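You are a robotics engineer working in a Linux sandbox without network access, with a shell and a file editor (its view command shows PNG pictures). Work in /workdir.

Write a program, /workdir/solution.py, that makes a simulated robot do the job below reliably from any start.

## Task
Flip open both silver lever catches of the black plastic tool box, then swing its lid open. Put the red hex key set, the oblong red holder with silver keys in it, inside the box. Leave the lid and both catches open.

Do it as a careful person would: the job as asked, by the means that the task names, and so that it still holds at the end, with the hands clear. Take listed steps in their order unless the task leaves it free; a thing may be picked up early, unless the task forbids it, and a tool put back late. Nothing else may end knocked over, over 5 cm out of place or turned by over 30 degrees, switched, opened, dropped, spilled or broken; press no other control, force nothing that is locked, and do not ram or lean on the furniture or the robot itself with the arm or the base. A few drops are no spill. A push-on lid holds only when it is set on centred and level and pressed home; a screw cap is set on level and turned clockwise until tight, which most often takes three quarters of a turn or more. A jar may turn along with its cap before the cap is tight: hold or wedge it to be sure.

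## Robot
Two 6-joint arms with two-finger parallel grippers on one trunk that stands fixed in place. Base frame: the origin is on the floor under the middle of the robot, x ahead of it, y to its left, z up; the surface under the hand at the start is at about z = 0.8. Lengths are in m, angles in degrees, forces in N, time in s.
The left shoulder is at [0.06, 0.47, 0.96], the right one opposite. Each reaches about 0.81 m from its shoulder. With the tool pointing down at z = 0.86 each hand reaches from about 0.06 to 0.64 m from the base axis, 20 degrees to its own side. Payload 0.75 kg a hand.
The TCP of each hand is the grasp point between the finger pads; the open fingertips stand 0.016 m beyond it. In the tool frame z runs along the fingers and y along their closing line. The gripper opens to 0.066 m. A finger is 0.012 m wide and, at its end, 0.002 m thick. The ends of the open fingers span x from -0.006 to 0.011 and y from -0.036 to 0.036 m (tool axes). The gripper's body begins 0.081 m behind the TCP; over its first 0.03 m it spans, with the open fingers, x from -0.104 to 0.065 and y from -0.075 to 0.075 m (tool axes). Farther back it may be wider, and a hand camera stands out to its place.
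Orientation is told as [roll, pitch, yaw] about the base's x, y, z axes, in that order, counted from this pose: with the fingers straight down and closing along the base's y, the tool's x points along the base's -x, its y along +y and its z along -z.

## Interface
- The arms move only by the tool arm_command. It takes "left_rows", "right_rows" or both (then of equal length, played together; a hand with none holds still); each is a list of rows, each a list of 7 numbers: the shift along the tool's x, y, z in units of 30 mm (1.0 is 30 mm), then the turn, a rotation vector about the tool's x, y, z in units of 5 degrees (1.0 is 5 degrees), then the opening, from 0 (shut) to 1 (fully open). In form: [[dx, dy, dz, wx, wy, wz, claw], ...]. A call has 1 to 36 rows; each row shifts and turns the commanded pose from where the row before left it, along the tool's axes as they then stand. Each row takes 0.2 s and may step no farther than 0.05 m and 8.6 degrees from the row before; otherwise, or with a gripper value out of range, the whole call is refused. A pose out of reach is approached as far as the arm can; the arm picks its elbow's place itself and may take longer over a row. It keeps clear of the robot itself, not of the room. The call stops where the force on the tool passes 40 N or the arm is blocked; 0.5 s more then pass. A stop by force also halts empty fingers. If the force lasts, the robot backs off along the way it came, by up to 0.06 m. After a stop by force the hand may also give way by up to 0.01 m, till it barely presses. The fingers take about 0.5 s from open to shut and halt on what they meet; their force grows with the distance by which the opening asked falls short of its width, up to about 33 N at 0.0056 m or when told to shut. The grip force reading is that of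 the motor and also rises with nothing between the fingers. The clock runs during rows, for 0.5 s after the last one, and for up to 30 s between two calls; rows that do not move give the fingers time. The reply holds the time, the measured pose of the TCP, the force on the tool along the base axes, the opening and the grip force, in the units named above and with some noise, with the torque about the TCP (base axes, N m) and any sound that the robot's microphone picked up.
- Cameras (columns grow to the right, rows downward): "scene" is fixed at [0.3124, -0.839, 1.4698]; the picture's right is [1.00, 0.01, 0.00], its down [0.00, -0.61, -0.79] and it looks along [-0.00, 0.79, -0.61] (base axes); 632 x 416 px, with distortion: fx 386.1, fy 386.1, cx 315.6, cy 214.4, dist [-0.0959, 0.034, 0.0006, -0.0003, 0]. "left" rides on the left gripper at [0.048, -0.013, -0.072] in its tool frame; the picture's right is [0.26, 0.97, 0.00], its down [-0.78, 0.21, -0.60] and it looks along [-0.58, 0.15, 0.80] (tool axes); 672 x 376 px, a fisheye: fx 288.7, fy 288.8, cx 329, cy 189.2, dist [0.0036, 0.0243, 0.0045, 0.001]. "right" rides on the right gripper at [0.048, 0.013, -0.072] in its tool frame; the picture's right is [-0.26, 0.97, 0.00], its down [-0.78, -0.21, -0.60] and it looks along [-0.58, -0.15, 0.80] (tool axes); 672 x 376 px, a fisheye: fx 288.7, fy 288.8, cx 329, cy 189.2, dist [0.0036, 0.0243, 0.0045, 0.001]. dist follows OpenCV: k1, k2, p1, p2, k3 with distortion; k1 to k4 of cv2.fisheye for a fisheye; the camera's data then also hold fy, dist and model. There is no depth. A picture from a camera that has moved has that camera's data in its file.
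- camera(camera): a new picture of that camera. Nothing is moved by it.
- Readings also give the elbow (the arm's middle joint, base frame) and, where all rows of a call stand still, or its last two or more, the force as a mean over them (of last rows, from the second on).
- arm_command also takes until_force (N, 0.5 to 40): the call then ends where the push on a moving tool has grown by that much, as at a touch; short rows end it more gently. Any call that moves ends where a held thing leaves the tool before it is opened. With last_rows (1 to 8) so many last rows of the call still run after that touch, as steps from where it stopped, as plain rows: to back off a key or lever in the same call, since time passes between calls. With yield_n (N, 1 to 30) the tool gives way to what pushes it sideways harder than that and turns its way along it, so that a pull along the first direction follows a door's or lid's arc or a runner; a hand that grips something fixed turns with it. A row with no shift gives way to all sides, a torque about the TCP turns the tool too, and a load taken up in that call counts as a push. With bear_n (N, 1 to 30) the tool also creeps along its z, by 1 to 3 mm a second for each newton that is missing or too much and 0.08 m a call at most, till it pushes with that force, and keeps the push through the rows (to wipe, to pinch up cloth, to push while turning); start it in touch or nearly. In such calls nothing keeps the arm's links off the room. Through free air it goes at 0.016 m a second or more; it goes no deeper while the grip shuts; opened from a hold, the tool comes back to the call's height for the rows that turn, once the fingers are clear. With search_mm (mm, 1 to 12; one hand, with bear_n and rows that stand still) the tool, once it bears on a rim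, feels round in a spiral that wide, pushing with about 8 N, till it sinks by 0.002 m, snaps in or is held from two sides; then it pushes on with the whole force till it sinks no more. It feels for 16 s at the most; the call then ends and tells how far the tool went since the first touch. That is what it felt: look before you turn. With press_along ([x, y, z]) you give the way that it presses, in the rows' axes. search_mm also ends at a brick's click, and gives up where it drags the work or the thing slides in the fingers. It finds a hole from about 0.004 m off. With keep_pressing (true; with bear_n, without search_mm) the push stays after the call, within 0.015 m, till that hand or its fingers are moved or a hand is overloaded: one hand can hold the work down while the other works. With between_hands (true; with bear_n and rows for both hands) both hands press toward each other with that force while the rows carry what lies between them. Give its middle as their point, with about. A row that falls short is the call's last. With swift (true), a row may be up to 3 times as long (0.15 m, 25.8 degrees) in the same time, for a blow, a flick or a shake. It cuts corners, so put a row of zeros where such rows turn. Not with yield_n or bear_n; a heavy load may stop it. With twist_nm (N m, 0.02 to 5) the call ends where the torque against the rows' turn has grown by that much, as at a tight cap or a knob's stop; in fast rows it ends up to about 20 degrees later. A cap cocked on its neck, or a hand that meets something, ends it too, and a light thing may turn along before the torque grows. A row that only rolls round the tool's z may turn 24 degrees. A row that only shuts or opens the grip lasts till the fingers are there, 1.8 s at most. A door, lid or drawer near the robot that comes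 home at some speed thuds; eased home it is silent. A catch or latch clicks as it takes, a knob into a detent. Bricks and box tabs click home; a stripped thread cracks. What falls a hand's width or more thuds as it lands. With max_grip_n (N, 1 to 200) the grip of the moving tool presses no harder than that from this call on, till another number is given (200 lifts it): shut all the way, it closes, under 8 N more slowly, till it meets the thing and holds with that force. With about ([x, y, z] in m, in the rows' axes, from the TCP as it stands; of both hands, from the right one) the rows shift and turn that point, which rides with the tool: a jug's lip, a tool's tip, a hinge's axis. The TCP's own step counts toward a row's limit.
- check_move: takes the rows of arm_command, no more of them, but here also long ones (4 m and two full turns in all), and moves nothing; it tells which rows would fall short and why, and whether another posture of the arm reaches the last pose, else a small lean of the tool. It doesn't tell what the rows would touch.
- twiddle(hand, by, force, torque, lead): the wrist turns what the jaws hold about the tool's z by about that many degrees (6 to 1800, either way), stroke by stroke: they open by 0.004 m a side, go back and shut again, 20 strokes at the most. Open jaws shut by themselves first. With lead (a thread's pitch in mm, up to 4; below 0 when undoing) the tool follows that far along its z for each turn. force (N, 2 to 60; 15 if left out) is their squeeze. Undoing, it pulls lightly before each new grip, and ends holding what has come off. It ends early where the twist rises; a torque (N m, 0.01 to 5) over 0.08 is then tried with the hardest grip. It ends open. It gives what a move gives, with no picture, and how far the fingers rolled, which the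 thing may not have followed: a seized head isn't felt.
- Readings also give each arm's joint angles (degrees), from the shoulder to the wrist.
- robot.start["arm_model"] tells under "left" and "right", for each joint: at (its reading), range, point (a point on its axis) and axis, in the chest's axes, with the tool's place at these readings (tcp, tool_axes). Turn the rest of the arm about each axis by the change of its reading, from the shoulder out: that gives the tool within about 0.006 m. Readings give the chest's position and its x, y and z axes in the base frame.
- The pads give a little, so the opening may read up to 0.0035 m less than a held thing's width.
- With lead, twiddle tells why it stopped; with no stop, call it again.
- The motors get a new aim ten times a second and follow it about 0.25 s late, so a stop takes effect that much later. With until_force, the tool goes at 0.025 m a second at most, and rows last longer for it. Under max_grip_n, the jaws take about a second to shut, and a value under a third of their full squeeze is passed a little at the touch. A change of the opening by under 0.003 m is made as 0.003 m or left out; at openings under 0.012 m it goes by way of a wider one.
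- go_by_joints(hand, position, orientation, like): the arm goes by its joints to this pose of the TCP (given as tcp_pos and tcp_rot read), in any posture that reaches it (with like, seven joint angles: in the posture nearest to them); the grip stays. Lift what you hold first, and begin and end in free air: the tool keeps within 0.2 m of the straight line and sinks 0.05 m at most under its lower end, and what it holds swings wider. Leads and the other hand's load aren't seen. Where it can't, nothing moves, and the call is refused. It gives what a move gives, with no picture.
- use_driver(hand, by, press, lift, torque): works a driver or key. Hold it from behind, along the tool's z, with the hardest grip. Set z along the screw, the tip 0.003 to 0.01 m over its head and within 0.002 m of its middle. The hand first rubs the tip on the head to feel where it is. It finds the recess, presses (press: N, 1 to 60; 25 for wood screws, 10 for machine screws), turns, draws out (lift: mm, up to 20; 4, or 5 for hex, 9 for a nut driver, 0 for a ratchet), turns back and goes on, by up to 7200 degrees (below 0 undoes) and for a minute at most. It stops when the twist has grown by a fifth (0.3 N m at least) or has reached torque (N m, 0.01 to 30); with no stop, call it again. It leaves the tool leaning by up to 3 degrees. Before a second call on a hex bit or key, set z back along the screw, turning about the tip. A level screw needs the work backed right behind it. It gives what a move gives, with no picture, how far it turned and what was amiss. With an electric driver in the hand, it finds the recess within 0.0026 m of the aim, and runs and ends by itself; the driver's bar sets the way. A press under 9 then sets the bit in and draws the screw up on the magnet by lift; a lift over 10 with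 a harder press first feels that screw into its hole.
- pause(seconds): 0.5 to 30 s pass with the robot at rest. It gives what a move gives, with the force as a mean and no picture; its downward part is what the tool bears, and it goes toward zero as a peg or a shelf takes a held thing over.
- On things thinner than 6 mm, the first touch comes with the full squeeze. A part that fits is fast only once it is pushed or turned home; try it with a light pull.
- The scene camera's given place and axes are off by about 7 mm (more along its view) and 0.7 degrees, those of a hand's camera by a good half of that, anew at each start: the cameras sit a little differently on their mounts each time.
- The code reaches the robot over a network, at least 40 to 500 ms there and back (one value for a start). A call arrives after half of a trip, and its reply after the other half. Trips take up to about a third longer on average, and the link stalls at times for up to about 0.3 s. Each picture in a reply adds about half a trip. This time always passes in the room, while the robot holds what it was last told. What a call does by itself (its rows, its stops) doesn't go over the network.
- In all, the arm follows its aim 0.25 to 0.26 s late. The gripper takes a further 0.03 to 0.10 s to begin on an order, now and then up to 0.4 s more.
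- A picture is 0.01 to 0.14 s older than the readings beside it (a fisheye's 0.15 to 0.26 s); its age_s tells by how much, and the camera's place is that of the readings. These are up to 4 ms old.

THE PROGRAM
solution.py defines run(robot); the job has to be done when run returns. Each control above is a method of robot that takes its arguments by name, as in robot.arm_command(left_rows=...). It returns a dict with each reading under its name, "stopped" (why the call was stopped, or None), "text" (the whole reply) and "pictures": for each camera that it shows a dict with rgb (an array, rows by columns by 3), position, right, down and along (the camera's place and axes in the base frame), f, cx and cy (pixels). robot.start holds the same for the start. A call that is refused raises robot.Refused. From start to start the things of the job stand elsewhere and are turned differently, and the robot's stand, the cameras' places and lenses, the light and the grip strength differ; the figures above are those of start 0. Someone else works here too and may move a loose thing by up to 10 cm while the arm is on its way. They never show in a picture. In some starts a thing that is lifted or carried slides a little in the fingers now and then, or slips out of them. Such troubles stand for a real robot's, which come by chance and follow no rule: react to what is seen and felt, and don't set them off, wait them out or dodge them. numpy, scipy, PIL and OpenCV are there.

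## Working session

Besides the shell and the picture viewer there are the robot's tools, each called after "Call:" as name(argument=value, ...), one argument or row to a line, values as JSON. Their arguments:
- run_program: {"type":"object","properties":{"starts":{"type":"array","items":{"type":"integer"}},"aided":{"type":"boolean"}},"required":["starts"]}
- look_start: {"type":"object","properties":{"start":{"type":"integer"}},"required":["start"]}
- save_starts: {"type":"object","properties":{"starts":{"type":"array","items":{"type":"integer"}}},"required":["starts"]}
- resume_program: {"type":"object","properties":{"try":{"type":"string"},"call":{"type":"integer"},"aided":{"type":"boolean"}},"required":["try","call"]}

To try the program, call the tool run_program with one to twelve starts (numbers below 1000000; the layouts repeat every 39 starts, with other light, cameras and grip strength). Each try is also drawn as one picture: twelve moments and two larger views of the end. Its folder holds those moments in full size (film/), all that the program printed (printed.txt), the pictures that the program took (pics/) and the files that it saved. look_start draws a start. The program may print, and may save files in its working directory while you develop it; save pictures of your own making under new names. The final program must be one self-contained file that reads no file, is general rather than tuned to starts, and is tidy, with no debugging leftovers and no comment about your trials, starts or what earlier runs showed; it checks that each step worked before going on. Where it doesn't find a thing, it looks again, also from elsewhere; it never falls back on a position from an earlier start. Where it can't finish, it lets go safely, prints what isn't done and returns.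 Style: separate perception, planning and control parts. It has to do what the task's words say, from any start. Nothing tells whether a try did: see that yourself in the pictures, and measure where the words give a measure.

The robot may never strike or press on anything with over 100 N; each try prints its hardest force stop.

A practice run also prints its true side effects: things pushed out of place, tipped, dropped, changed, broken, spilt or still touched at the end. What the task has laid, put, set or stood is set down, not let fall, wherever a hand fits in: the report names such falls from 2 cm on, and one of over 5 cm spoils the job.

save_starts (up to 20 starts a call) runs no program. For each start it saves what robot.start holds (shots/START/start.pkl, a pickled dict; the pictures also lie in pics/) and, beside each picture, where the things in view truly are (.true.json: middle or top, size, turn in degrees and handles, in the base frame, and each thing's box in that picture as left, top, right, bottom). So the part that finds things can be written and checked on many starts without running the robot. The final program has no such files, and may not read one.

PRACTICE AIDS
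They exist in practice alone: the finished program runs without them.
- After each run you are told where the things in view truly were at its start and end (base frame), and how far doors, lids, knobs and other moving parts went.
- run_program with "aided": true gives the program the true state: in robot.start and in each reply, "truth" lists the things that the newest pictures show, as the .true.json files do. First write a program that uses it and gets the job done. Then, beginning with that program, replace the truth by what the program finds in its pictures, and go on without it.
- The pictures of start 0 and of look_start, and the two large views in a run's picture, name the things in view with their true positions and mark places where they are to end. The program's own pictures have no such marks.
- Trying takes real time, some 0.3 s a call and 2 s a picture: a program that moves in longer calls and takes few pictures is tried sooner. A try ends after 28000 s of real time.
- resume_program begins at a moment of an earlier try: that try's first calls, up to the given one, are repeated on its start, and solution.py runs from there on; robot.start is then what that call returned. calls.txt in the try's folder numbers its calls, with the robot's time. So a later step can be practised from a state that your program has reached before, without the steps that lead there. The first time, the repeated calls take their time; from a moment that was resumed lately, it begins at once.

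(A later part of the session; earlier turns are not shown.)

Call:
run_program(
  starts=[100,101,102,103,104,105,106,107,108,109,110,111],
)

```text
start 100: the program ran to its end; ended at 238 s after 140 calls; force stops 0; side effects: none; picture: runs/028_start100/film.png
truly, at the start (base frame, m): left tool box catch middle [0.328, 0.045, 0.865], turned to 0.0 degrees (shut 0.0, open 80.0); right tool box catch middle [0.328, -0.145, 0.865], turned to 0.0 degrees (shut 0.0, open 80.0); tool box lid middle [0.398, -0.05, 0.9], turned to -0.0 degrees (shut 0.0, open 105.0); hex key set middle [0.281, -0.314, 0.814], turned -141.0 degrees; tool box middle [0.4, -0.05, 0.837], turned -90.0 degrees; spoke middle [0.498, 0.044, 0.802], turned 176.0 degrees; spoke middle [0.512, 0.034, 0.802], turned 4.0 degrees; spoke middle [0.526, 0.035, 0.802], turned 177.0 degrees; spoke middle [0.539, 0.018, 0.802], turned 4.0 degrees; spoke middle [0.554, 0.047, 0.802], turned 5.0 degrees; spoke middle [0.567, 0.029, 0.802], turned 4.0 degrees; spoke middle [0.581, 0.036, 0.802], turned 177.0 degrees; spoke middle [0.595, 0.028, 0.802], turned 177.0 degrees
truly, at the end (base frame, m): left tool box catch middle [0.315, 0.049, 0.84], turned to 80.0 degrees (shut 0.0, open 80.0); right tool box catch middle [0.313, -0.141, 0.84], turned to 80.0 degrees (shut 0.0, open 80.0); tool box lid middle [0.516, -0.049, 0.926], turned to 105.0 degrees (shut 0.0, open 105.0); hex key set middle [0.404, -0.126, 0.818], turned -92.0 degrees; tool box top [0.406, -0.048, 0.804], turned -91.0 degrees; tool box middle [0.405, -0.048, 0.837], turned -91.0 degrees; spoke middle [0.498, 0.044, 0.802], turned 176.0 degrees; spoke key middle [0.583, -0.532, 0.804], turned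 30.0 degrees; spoke middle [0.512, 0.034, 0.802], turned 4.0 degrees; kitchen scale tare button middle [0.395, -0.724, 0.879], slid to -0.0 (shut 0.0, open 0.002)
truly, parts that move: left tool box catch turns from 0 (shut) to 80 (open) degrees: 0 at the start, 0 to 80 on the way, 80 at the end; right tool box catch turns from 0 (shut) to 80 (open) degrees: 0 at the start, 0 to 80 on the way, 80 at the end; tool box lid turns from 0 (shut) to 105 (open) degrees: -0 at the start, -0 to 105 on the way, 105 at the end; kitchen scale tare button slides from 0 (shut) to 2 (open) mm: -0 at the start, -0 to -0 on the way, -0 at the end
Step: open the right catch
Step: open the left catch
Step: open the lid
Step: put the hex key set in the box
The job is done.

start 101: the program ran to its end; ended at 252 s after 137 calls; force stops 0; side effects: none; picture: runs/028_start101/film.png
truly, at the start (base frame, m): left tool box catch middle [0.378, 0.045, 0.865], turned to 0.0 degrees (shut 0.0, open 80.0); right tool box catch middle [0.378, -0.145, 0.865], turned to 0.0 degrees (shut 0.0, open 80.0); tool box lid middle [0.448, -0.05, 0.9], turned to -0.0 degrees (shut 0.0, open 105.0); hex key set middle [0.474, -0.454, 0.814], turned 134.0 degrees; tool box middle [0.45, -0.05, 0.837], turned -90.0 degrees; spoke middle [0.548, 0.044, 0.802], turned 176.0 degrees; spoke middle [0.562, 0.034, 0.802], turned 4.0 degrees; spoke middle [0.576, 0.035, 0.802], turned 177.0 degrees; spoke middle [0.589, 0.018, 0.802], turned 4.0 degrees; spoke middle [0.604, 0.047, 0.802], turned 5.0 degrees
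truly, at the end (base frame, m): left tool box catch middle [0.366, 0.047, 0.84], turned to 80.0 degrees (shut 0.0, open 80.0); right tool box catch middle [0.363, -0.143, 0.84], turned to 80.0 degrees (shut 0.0, open 80.0); tool box lid middle [0.566, -0.05, 0.926], turned to 105.0 degrees (shut 0.0, open 105.0); hex key set middle [0.448, -0.126, 0.818], turned -92.0 degrees; tool box top [0.456, -0.049, 0.804], turned -91.0 degrees; tool box middle [0.456, -0.049, 0.837], turned -91.0 degrees; shop rag middle [0.625, 0.452, 0.801], its own corners [[0.521, 0.494, 0.801], [0.522, 0.494, 0.803], [0.721, 0.503, 0.802], [0.72, 0.506, 0.801]], 52% lying open
truly, parts that move: left tool box catch turns from 0 (shut) to 80 (open) degrees: 0 at the start, 0 to 80 on the way, 80 at the end; right tool box catch turns from 0 (shut) to 80 (open) degrees: 0 at the start, 0 to 80 on the way, 80 at the end; tool box lid turns from 0 (shut) to 105 (open) degrees: -0 at the start, -0 to 105 on the way, 105 at the end; kitchen scale tare button slides from 0 (shut) to 2 (open) mm: -0 at the start, -0 to -0 on the way, -0 at the end
Step: open the right catch
Step: open the left catch
Step: open the lid
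Step: put the hex key set in the box
The job is done.

start 102: the program ran to its end; ended at 248 s after 139 calls; force stops 0; side effects: none; picture: runs/028_start102/film.png
truly, at the start (base frame, m): left tool box catch middle [0.428, 0.045, 0.865], turned to 0.0 degrees (shut 0.0, open 80.0); right tool box catch middle [0.428, -0.145, 0.865], turned to 0.0 degrees (shut 0.0, open 80.0); tool box lid middle [0.498, -0.05, 0.9], turned to -0.0 degrees (shut 0.0, open 105.0); hex key set middle [0.546, -0.458, 0.814], turned 135.0 degrees; tool box middle [0.5, -0.05, 0.837], turned -90.0 degrees
truly, at the end (base frame, m): left tool box catch middle [0.413, 0.043, 0.84], turned to 80.0 degrees (shut 0.0, open 80.0); right tool box catch middle [0.412, -0.147, 0.84], turned to 80.0 degrees (shut 0.0, open 80.0); tool box lid middle [0.615, -0.053, 0.926], turned to 105.0 degrees (shut 0.0, open 105.0); hex key set middle [0.507, -0.127, 0.818], turned -92.0 degrees; tool box top [0.505, -0.053, 0.804], turned -90.0 degrees; tool box middle [0.504, -0.053, 0.837], turned -90.0 degrees
truly, parts that move: left tool box catch turns from 0 (shut) to 80 (open) degrees: 0 at the start, 0 to 80 on the way, 80 at the end; right tool box catch turns from 0 (shut) to 80 (open) degrees: 0 at the start, 0 to 80 on the way, 80 at the end; tool box lid turns from 0 (shut) to 105 (open) degrees: -0 at the start, -0 to 105 on the way, 105 at the end; kitchen scale tare button slides from 0 (shut) to 2 (open) mm: -0 at the start, -0 to -0 on the way, -0 at the end
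Step: open the right catch
Step: open the left catch
Step: open the lid
Step: put the hex key set in the box
The job is done.

start 103: the program ran to its end; ended at 237 s after 140 calls; force stops 0; side effects: none; picture: runs/028_start103/film.png
truly, at the start (base frame, m): left tool box catch middle [0.328, 0.045, 0.865], turned to 0.0 degrees (shut 0.0, open 80.0); right tool box catch middle [0.328, -0.145, 0.865], turned to 0.0 degrees (shut 0.0, open 80.0); tool box lid middle [0.398, -0.05, 0.9], turned to -0.0 degrees (shut 0.0, open 105.0); hex key set middle [0.423, -0.283, 0.814], turned 132.0 degrees; tool box middle [0.4, -0.05, 0.837], turned -90.0 degrees; spoke middle [0.498, 0.044, 0.802], turned 176.0 degrees; spoke middle [0.512, 0.034, 0.802], turned 4.0 degrees; spoke middle [0.526, 0.035, 0.802], turned 177.0 degrees; spoke middle [0.539, 0.018, 0.802], turned 4.0 degrees; spoke middle [0.554, 0.047, 0.802], turned 5.0 degrees; spoke middle [0.567, 0.029, 0.802], turned 4.0 degrees; spoke middle [0.581, 0.036, 0.802], turned 177.0 degrees; spoke middle [0.595, 0.028, 0.802], turned 177.0 degrees; spoke middle [0.61, 0.022, 0.802], turned 178.0 degrees
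truly, at the end (base frame, m): left tool box catch middle [0.315, 0.046, 0.84], turned to 80.0 degrees (shut 0.0, open 80.0); right tool box catch middle [0.313, -0.144, 0.84], turned to 80.0 degrees (shut 0.0, open 80.0); tool box lid middle [0.516, -0.052, 0.926], turned to 105.0 degrees (shut 0.0, open 105.0); hex key set middle [0.407, -0.124, 0.818], turned 88.0 degrees; tool box top [0.406, -0.05, 0.804], turned -91.0 degrees; tool box middle [0.405, -0.05, 0.837], turned -91.0 degrees; shop rag middle [0.575, 0.452, 0.801], its own corners [[0.471, 0.494, 0.801], [0.472, 0.494, 0.803], [0.671, 0.503, 0.802], [0.67, 0.505, 0.801]], 52% lying open; spoke key middle [0.583, -0.532, 0.804], turned 30.0 degrees; spoke middle [0.498, 0.044, 0.802], turned 176.0 degrees; kitchen scale tare button middle [0.395, -0.724, 0.879], slid to -0.0 (shut 0.0, open 0.002); spoke middle [0.512, 0.034, 0.802], turned 4.0 degrees; spoke middle [0.526, 0.035, 0.802], turned 177.0 degrees
truly, parts that move: left tool box catch turns from 0 (shut) to 80 (open) degrees: 0 at the start, 0 to 80 on the way, 80 at the end; right tool box catch turns from 0 (shut) to 80 (open) degrees: 0 at the start, 0 to 80 on the way, 80 at the end; tool box lid turns from 0 (shut) to 105 (open) degrees: -0 at the start, -0 to 105 on the way, 105 at the end; kitchen scale tare button slides from 0 (shut) to 2 (open) mm: -0 at the start, -0 to -0 on the way, -0 at the end
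Step: open the right catch
Step: open the left catch
Step: open the lid
Step: put the hex key set in the box
The job is done.

start 104: the program ran to its end; ended at 260 s after 144 calls; force stops 0; side effects: none; picture: runs/028_start104/film.png
truly, at the start (base frame, m): left tool box catch middle [0.378, 0.045, 0.865], turned to 0.0 degrees (shut 0.0, open 80.0); right tool box catch middle [0.378, -0.145, 0.865], turned to 0.0 degrees (shut 0.0, open 80.0); tool box lid middle [0.448, -0.05, 0.9], turned to -0.0 degrees (shut 0.0, open 105.0); hex key set middle [0.465, -0.292, 0.814], turned 169.0 degrees; tool box middle [0.45, -0.05, 0.837], turned -90.0 degrees
truly, at the end (base frame, m): left tool box catch middle [0.366, 0.049, 0.84], turned to 80.0 degrees (shut 0.0, open 80.0); right tool box catch middle [0.365, -0.141, 0.84], turned to 80.0 degrees (shut 0.0, open 80.0); tool box lid middle [0.567, -0.047, 0.926], turned to 105.0 degrees (shut 0.0, open 105.0); hex key set middle [0.46, -0.128, 0.818], turned -93.0 degrees; tool box middle [0.457, -0.046, 0.837], turned -90.0 degrees; shop rag middle [0.625, 0.452, 0.801], its own corners [[0.521, 0.494, 0.801], [0.522, 0.494, 0.803], [0.721, 0.503, 0.802], [0.72, 0.506, 0.801]], 52% lying open
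truly, parts that move: left tool box catch turns from 0 (shut) to 80 (open) degrees: 0 at the start, 0 to 80 on the way, 80 at the end; right tool box catch turns from 0 (shut) to 80 (open) degrees: 0 at the start, 0 to 80 on the way, 80 at the end; tool box lid turns from 0 (shut) to 105 (open) degrees: -0 at the start, -0 to 105 on the way, 105 at the end; kitchen scale tare button slides from 0 (shut) to 2 (open) mm: -0 at the start, -0 to -0 on the way, -0 at the end
Step: open the right catch
Step: open the left catch
Step: open the lid
Step: put the hex key set in the box
The job is done.

start 105: the program ran to its end; ended at 229 s after 137 calls; force stops 0; side effects: none; picture: runs/028_start105/film.png
truly, at the start (base frame, m): left tool box catch middle [0.328, 0.045, 0.865], turned to 0.0 degrees (shut 0.0, open 80.0); right tool box catch middle [0.328, -0.145, 0.865], turned to 0.0 degrees (shut 0.0, open 80.0); tool box lid middle [0.398, -0.05, 0.9], turned to -0.0 degrees (shut 0.0, open 105.0); hex key set middle [0.285, -0.316, 0.814], turned -32.0 degrees; tool box middle [0.4, -0.05, 0.837], turned -90.0 degrees; spoke middle [0.554, 0.047, 0.802], turned 5.0 degrees; spoke middle [0.567, 0.029, 0.802], turned 4.0 degrees; spoke middle [0.581, 0.036, 0.802], turned 177.0 degrees; spoke nipple middle [0.518, -0.414, 0.803], turned 151.0 degrees; spoke middle [0.595, 0.028, 0.802], turned 177.0 degrees
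truly, at the end (base frame, m): left tool box catch middle [0.318, 0.048, 0.84], turned to 80.0 degrees (shut 0.0, open 80.0); right tool box catch middle [0.316, -0.142, 0.84], turned to 80.0 degrees (shut 0.0, open 80.0); tool box lid middle [0.519, -0.049, 0.926], turned to 105.0 degrees (shut 0.0, open 105.0); hex key set middle [0.408, -0.122, 0.818], turned 89.0 degrees; tool box top [0.409, -0.048, 0.804], turned -91.0 degrees; tool box middle [0.408, -0.048, 0.837], turned -91.0 degrees; shop rag middle [0.575, 0.452, 0.801], its own corners [[0.471, 0.494, 0.801], [0.472, 0.494, 0.803], [0.671, 0.503, 0.802], [0.67, 0.506, 0.801]], 52% lying open; spoke key middle [0.583, -0.532, 0.804], turned 30.0 degrees; spoke middle [0.498, 0.044, 0.802], turned 176.0 degrees; kitchen scale tare button middle [0.395, -0.724, 0.879], slid to -0.0 (shut 0.0, open 0.002); spoke middle [0.512, 0.034, 0.802], turned 4.0 degrees
truly, parts that move: left tool box catch turns from 0 (shut) to 80 (open) degrees: 0 at the start, 0 to 80 on the way, 80 at the end; right tool box catch turns from 0 (shut) to 80 (open) degrees: 0 at the start, 0 to 80 on the way, 80 at the end; tool box lid turns from 0 (shut) to 105 (open) degrees: -0 at the start, -0 to 105 on the way, 105 at the end; kitchen scale tare button slides from 0 (shut) to 2 (open) mm: -0 at the start, -0 to -0 on the way, -0 at the end
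Step: open the right catch
Step: open the left catch
Step: open the lid
Step: put the hex key set in the box
The job is done.

start 106: the program ran to its end; ended at 227 s after 135 calls; force stops 0; side effects: none; picture: runs/028_start106/film.png
truly, at the start (base frame, m): left tool box catch middle [0.378, 0.045, 0.865], turned to 0.0 degrees (shut 0.0, open 80.0); right tool box catch middle [0.378, -0.145, 0.865], turned to 0.0 degrees (shut 0.0, open 80.0); tool box lid middle [0.448, -0.05, 0.9], turned to -0.0 degrees (shut 0.0, open 105.0); hex key set middle [0.403, -0.47, 0.814], turned -33.0 degrees; tool box middle [0.45, -0.05, 0.837], turned -90.0 degrees; spoke middle [0.548, 0.044, 0.802], turned 176.0 degrees; spoke middle [0.562, 0.034, 0.802], turned 4.0 degrees; spoke middle [0.576, 0.035, 0.802], turned 177.0 degrees; spoke middle [0.589, 0.018, 0.802], turned 4.0 degrees
truly, at the end (base frame, m): left tool box catch middle [0.368, 0.048, 0.84], turned to 80.0 degrees (shut 0.0, open 80.0); right tool box catch middle [0.366, -0.142, 0.84], turned to 80.0 degrees (shut 0.0, open 80.0); tool box lid middle [0.569, -0.049, 0.926], turned to 105.0 degrees (shut 0.0, open 105.0); hex key set middle [0.457, -0.127, 0.818], turned 88.0 degrees; tool box top [0.459, -0.048, 0.804], turned -91.0 degrees; tool box middle [0.458, -0.048, 0.837], turned -91.0 degrees; shop rag middle [0.625, 0.452, 0.801], its own corners [[0.521, 0.494, 0.801], [0.522, 0.494, 0.803], [0.721, 0.503, 0.802], [0.72, 0.505, 0.801]], 52% lying open
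truly, parts that move: left tool box catch turns from 0 (shut) to 80 (open) degrees: 0 at the start, 0 to 80 on the way, 80 at the end; right tool box catch turns from 0 (shut) to 80 (open) degrees: 0 at the start, 0 to 80 on the way, 80 at the end; tool box lid turns from 0 (shut) to 105 (open) degrees: -0 at the start, -0 to 105 on the way, 105 at the end; kitchen scale tare button slides from 0 (shut) to 2 (open) mm: -0 at the start, -0 to -0 on the way, -0 at the end
Step: open the right catch
Step: open the left catch
Step: open the lid
Step: put the hex key set in the box
The job is done.

start 107: the program ran to its end; ended at 250 s after 138 calls; force stops 0; side effects: none; picture: runs/028_start107/film.png
truly, at the start (base frame, m): left tool box catch middle [0.328, -0.005, 0.865], turned to 0.0 degrees (shut 0.0, open 80.0); right tool box catch middle [0.328, -0.195, 0.865], turned to 0.0 degrees (shut 0.0, open 80.0); tool box lid middle [0.398, -0.1, 0.9], turned to -0.0 degrees (shut 0.0, open 105.0); hex key set middle [0.433, -0.483, 0.814], turned 13.0 degrees; tool box middle [0.4, -0.1, 0.837], turned -90.0 degrees; shop rag middle [0.575, 0.402, 0.801], its own corners [[0.471, 0.444, 0.801], [0.472, 0.444, 0.803], [0.671, 0.453, 0.802], [0.67, 0.455, 0.801]], 52% lying open
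truly, at the end (base frame, m): left tool box catch middle [0.315, 0.003, 0.84], turned to 80.0 degrees (shut 0.0, open 80.0); right tool box catch middle [0.312, -0.187, 0.84], turned to 80.0 degrees (shut 0.0, open 80.0); tool box lid middle [0.516, -0.095, 0.926], turned to 105.0 degrees (shut 0.0, open 105.0); hex key set middle [0.406, -0.167, 0.818], turned 89.0 degrees; tool box top [0.406, -0.093, 0.804], turned -91.0 degrees; tool box middle [0.405, -0.093, 0.837], turned -91.0 degrees; shop rag middle [0.575, 0.402, 0.801], its own corners [[0.471, 0.444, 0.801], [0.472, 0.444, 0.803], [0.671, 0.453, 0.802], [0.67, 0.455, 0.801]], 52% lying open
truly, parts that move: left tool box catch turns from 0 (shut) to 80 (open) degrees: 0 at the start, 0 to 80 on the way, 80 at the end; right tool box catch turns from 0 (shut) to 80 (open) degrees: 0 at the start, 0 to 80 on the way, 80 at the end; tool box lid turns from 0 (shut) to 105 (open) degrees: -0 at the start, -0 to 105 on the way, 105 at the end; kitchen scale tare button slides from 0 (shut) to 2 (open) mm: -0 at the start, -0 to -0 on the way, -0 at the end
Step: open the right catch
Step: open the left catch
Step: open the lid
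Step: put the hex key set in the box
The job is done.

start 108: the program ran to its end; ended at 251 s after 139 calls; force stops 0; side effects: none; picture: runs/028_start108/film.png
truly, at the start (base frame, m): left tool box catch middle [0.328, -0.005, 0.865], turned to 0.0 degrees (shut 0.0, open 80.0); right tool box catch middle [0.328, -0.195, 0.865], turned to 0.0 degrees (shut 0.0, open 80.0); tool box lid middle [0.398, -0.1, 0.9], turned to -0.0 degrees (shut 0.0, open 105.0); hex key set middle [0.323, -0.342, 0.814], turned 164.0 degrees; tool box middle [0.4, -0.1, 0.837], turned -90.0 degrees; shop rag middle [0.575, 0.402, 0.801], its own corners [[0.471, 0.444, 0.801], [0.472, 0.444, 0.803], [0.671, 0.453, 0.802], [0.67, 0.456, 0.801]], 52% lying open; rim tape middle [0.73, 0.46, 0.816], turned -90.0 degrees; bottle cap middle [0.76, 0.33, 0.888], turned -90.0 degrees
truly, at the end (base frame, m): left tool box catch middle [0.317, 0.0, 0.84], turned to 80.0 degrees (shut 0.0, open 80.0); right tool box catch middle [0.316, -0.19, 0.84], turned to 80.0 degrees (shut 0.0, open 80.0); tool box lid middle [0.518, -0.096, 0.926], turned to 105.0 degrees (shut 0.0, open 105.0); hex key set middle [0.405, -0.173, 0.818], turned -91.0 degrees; tool box top [0.408, -0.095, 0.804], turned -90.0 degrees; tool box middle [0.408, -0.095, 0.837], turned -90.0 degrees; shop rag middle [0.575, 0.402, 0.801], its own corners [[0.471, 0.444, 0.801], [0.472, 0.444, 0.803], [0.671, 0.453, 0.802], [0.67, 0.456, 0.801]], 52% lying open
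truly, parts that move: left tool box catch turns from 0 (shut) to 80 (open) degrees: 0 at the start, 0 to 80 on the way, 80 at the end; right tool box catch turns from 0 (shut) to 80 (open) degrees: 0 at the start, 0 to 80 on the way, 80 at the end; tool box lid turns from 0 (shut) to 105 (open) degrees: -0 at the start, -0 to 105 on the way, 105 at the end; kitchen scale tare button slides from 0 (shut) to 2 (open) mm: -0 at the start, -0 to -0 on the way, -0 at the end
Step: open the right catch
Step: open the left catch
Step: open the lid
Step: put the hex key set in the box
The job is done.

start 109: the program ran to its end; ended at 244 s after 135 calls; force stops 0; side effects: none; picture: runs/028_start109/film.png
truly, at the start (base frame, m): left tool box catch middle [0.328, 0.045, 0.865], turned to 0.0 degrees (shut 0.0, open 80.0); right tool box catch middle [0.328, -0.145, 0.865], turned to 0.0 degrees (shut 0.0, open 80.0); tool box lid middle [0.398, -0.05, 0.9], turned to -0.0 degrees (shut 0.0, open 105.0); hex key set middle [0.318, -0.376, 0.814], turned -38.0 degrees; tool box middle [0.4, -0.05, 0.837], turned -90.0 degrees; shop rag middle [0.575, 0.452, 0.801], its own corners [[0.471, 0.494, 0.801], [0.472, 0.494, 0.803], [0.671, 0.503, 0.802], [0.67, 0.506, 0.801]], 52% lying open; spoke nipple middle [0.56, -0.211, 0.803], turned -116.0 degrees
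truly, at the end (base frame, m): left tool box catch middle [0.315, 0.048, 0.84], turned to 80.0 degrees (shut 0.0, open 80.0); right tool box catch middle [0.313, -0.142, 0.84], turned to 80.0 degrees (shut 0.0, open 80.0); tool box lid middle [0.516, -0.05, 0.926], turned to 105.0 degrees (shut 0.0, open 105.0); hex key set middle [0.404, -0.125, 0.818], turned 88.0 degrees; tool box top [0.406, -0.049, 0.804], turned -91.0 degrees; tool box middle [0.405, -0.049, 0.837], turned -91.0 degrees; shop rag middle [0.575, 0.452, 0.801], its own corners [[0.471, 0.494, 0.801], [0.472, 0.494, 0.803], [0.671, 0.503, 0.802], [0.67, 0.506, 0.801]], 52% lying open; spoke key middle [0.583, -0.532, 0.804], turned 30.0 degrees; spoke middle [0.498, 0.044, 0.802], turned 176.0 degrees; kitchen scale tare button middle [0.395, -0.724, 0.879], slid to -0.0 (shut 0.0, open 0.002); spoke middle [0.512, 0.034, 0.802], turned 4.0 degrees
truly, parts that move: left tool box catch turns from 0 (shut) to 80 (open) degrees: 0 at the start, 0 to 80 on the way, 80 at the end; right tool box catch turns from 0 (shut) to 80 (open) degrees: 0 at the start, 0 to 80 on the way, 80 at the end; tool box lid turns from 0 (shut) to 105 (open) degrees: -0 at the start, -0 to 105 on the way, 105 at the end; kitchen scale tare button slides from 0 (shut) to 2 (open) mm: -0 at the start, -0 to -0 on the way, -0 at the end
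Step: open the right catch
Step: open the left catch
Step: open the lid
Step: put the hex key set in the box
The job is done.

start 110: the program ran to its end; ended at 240 s after 137 calls; force stops 0; side effects: none; picture: runs/028_start110/film.png
truly, at the start (base frame, m): left tool box catch middle [0.328, 0.045, 0.865], turned to 0.0 degrees (shut 0.0, open 80.0); right tool box catch middle [0.328, -0.145, 0.865], turned to 0.0 degrees (shut 0.0, open 80.0); tool box lid middle [0.398, -0.05, 0.9], turned to -0.0 degrees (shut 0.0, open 105.0); hex key set middle [0.405, -0.416, 0.814], turned -97.0 degrees; tool box middle [0.4, -0.05, 0.837], turned -90.0 degrees; spoke middle [0.554, 0.047, 0.802], turned 5.0 degrees; spoke middle [0.567, 0.029, 0.802], turned 4.0 degrees; spoke middle [0.581, 0.036, 0.802], turned 177.0 degrees; spoke middle [0.595, 0.028, 0.802], turned 177.0 degrees; spoke nipple middle [0.518, -0.414, 0.803], turned 151.0 degrees
truly, at the end (base frame, m): left tool box catch middle [0.316, 0.048, 0.84], turned to 80.0 degrees (shut 0.0, open 80.0); right tool box catch middle [0.315, -0.142, 0.84], turned to 80.0 degrees (shut 0.0, open 80.0); tool box lid middle [0.518, -0.048, 0.926], turned to 105.0 degrees (shut 0.0, open 105.0); hex key set middle [0.408, -0.125, 0.818], turned -91.0 degrees; tool box top [0.408, -0.048, 0.804], turned -90.0 degrees; tool box middle [0.407, -0.048, 0.837], turned -90.0 degrees; shop rag middle [0.575, 0.452, 0.801], its own corners [[0.471, 0.494, 0.801], [0.472, 0.494, 0.803], [0.671, 0.503, 0.802], [0.67, 0.506, 0.801]], 52% lying open; spoke middle [0.498, 0.044, 0.802], turned 176.0 degrees; spoke key middle [0.583, -0.532, 0.804], turned 30.0 degrees; spoke middle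 [0.512, 0.034, 0.802], turned 4.0 degrees; kitchen scale tare button middle [0.395, -0.724, 0.879], slid to -0.0 (shut 0.0, open 0.002)
truly, parts that move: left tool box catch turns from 0 (shut) to 80 (open) degrees: 0 at the start, 0 to 80 on the way, 80 at the end; right tool box catch turns from 0 (shut) to 80 (open) degrees: 0 at the start, 0 to 80 on the way, 80 at the end; tool box lid turns from 0 (shut) to 105 (open) degrees: -0 at the start, -0 to 105 on the way, 105 at the end; kitchen scale tare button slides from 0 (shut) to 2 (open) mm: -0 at the start, -0 to -0 on the way, -0 at the end
Step: open the right catch
Step: open the left catch
Step: open the lid
Step: put the hex key set in the box
The job is done.

start 111: the program ran to its end; ended at 234 s after 138 calls; force stops 0; side effects: none; picture: runs/028_start111/film.png
truly, at the start (base frame, m): left tool box catch middle [0.428, 0.045, 0.865], turned to 0.0 degrees (shut 0.0, open 80.0); right tool box catch middle [0.428, -0.145, 0.865], turned to 0.0 degrees (shut 0.0, open 80.0); tool box lid middle [0.498, -0.05, 0.9], turned to -0.0 degrees (shut 0.0, open 105.0); hex key set middle [0.531, -0.399, 0.814], turned 167.0 degrees; tool box middle [0.5, -0.05, 0.837], turned -90.0 degrees; spoke middle [0.598, 0.044, 0.802], turned 176.0 degrees; spoke middle [0.612, 0.034, 0.802], turned 4.0 degrees
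truly, at the end (base frame, m): left tool box catch middle [0.417, 0.047, 0.84], turned to 80.0 degrees (shut 0.0, open 80.0); right tool box catch middle [0.415, -0.143, 0.84], turned to 80.0 degrees (shut 0.0, open 80.0); tool box lid middle [0.618, -0.049, 0.926], turned to 105.0 degrees (shut 0.0, open 105.0); hex key set middle [0.512, -0.122, 0.818], turned -91.0 degrees; tool box top [0.508, -0.048, 0.804], turned -90.0 degrees; spoke nipple middle [0.618, -0.414, 0.803], turned 151.0 degrees; tool box middle [0.507, -0.048, 0.837], turned -90.0 degrees
truly, parts that move: left tool box catch turns from 0 (shut) to 80 (open) degrees: 0 at the start, 0 to 80 on the way, 80 at the end; right tool box catch turns from 0 (shut) to 80 (open) degrees: 0 at the start, 0 to 80 on the way, 80 at the end; tool box lid turns from 0 (shut) to 105 (open) degrees: -0 at the start, -0 to 105 on the way, 105 at the end; kitchen scale tare button slides from 0 (shut) to 2 (open) mm: -0 at the start, -0 to -0 on the way, -0 at the end
Step: open the right catch
Step: open the left catch
Step: open the lid
Step: put the hex key set in the box
The job is done.
```

View /workdir/runs/028_start104/film.png

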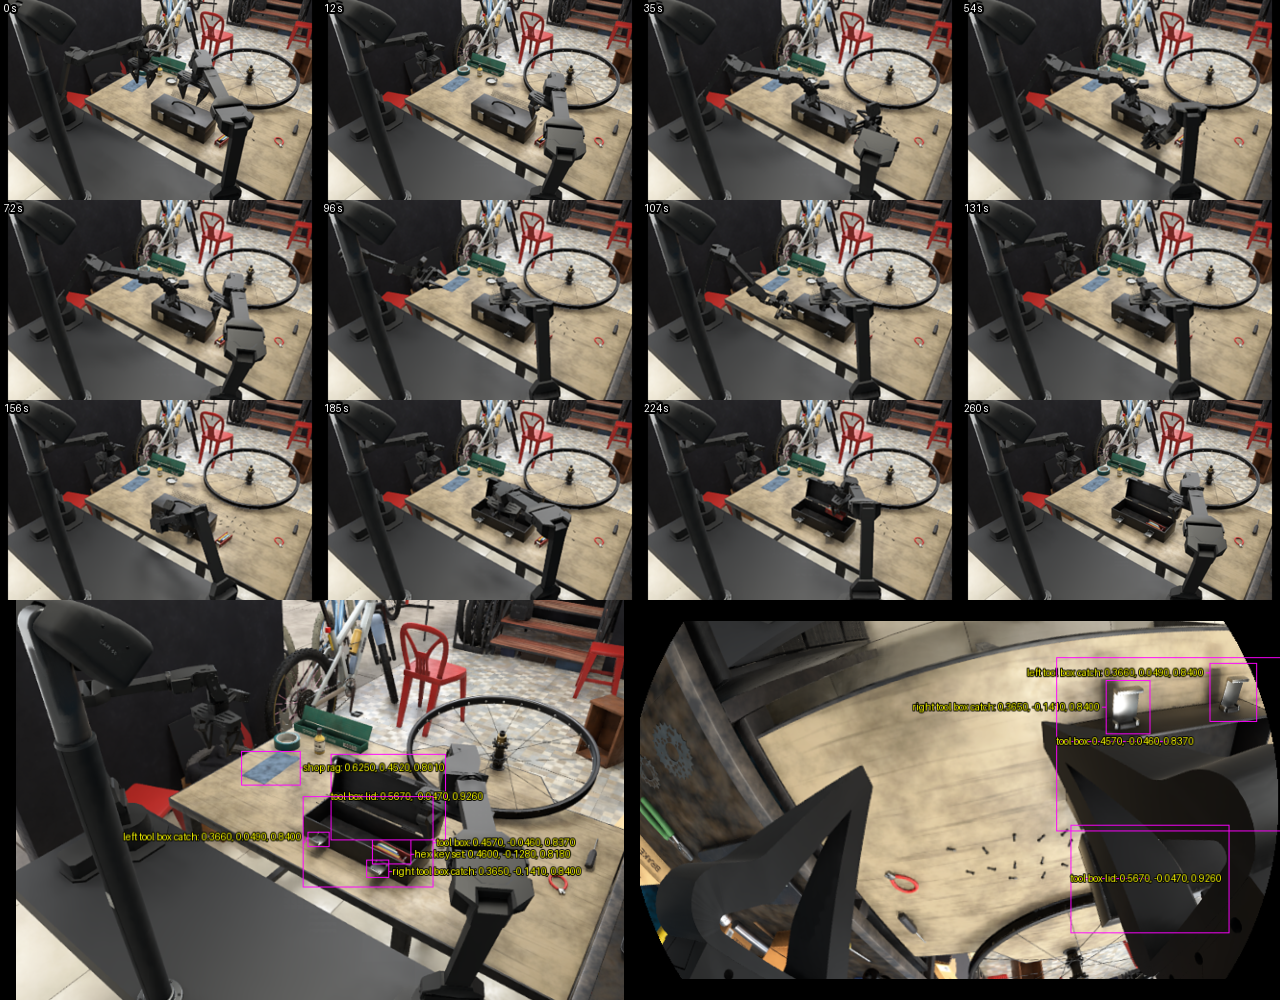

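```bash
cd /workdir; cp solution.py old/solution_028.py; grep -c "" runs/028*/printed.txt; grep -h "Setback" runs/028*/printed.txt; ls runs/028_start104 runs/028_start104/film; tail -n 25 runs/028_start104/calls.txt | cut -c1-200
```

```text
runs/028_start100/printed.txt:5
runs/028_start101/printed.txt:5
runs/028_start102/printed.txt:5
runs/028_start103/printed.txt:5
runs/028_start104/printed.txt:5
runs/028_start105/printed.txt:5
runs/028_start106/printed.txt:5
runs/028_start107/printed.txt:5
runs/028_start108/printed.txt:5
runs/028_start109/printed.txt:5
runs/028_start110/printed.txt:5
runs/028_start111/printed.txt:5
runs/028_start104:
calls.txt
film
film.png
pics
printed.txt
solution.py

runs/028_start104/film:
00_0s.png
01_12s.png
02_35s.png
03_54s.png
04_72s.png
05_96s.png
06_107s.png
07_131s.png
08_156s.png
09_185s.png
10_224s.png
11_260s.png
120 212.8 s arm_command
121 214.6 s arm_command
122 216.1 s arm_command
123 219.7 s arm_command
124 219.9 s camera
125 223.6 s arm_command
126 223.8 s camera
127 225.5 s arm_command
128 226.6 s arm_command
129 227.8 s arm_command
130 229.5 s arm_command
131 232.0 s arm_command
132 233.0 s arm_command
133 234.0 s arm_command
134 234.9 s arm_command
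135 236.4 s arm_command
136 237.4 s arm_command
137 240.7 s arm_command
138 244.3 s arm_command
139 246.8 s arm_command
140 247.1 s camera
141 254.8 s arm_command
142 255.0 s camera
143 255.6 s camera
144 259.6 s arm_command
```

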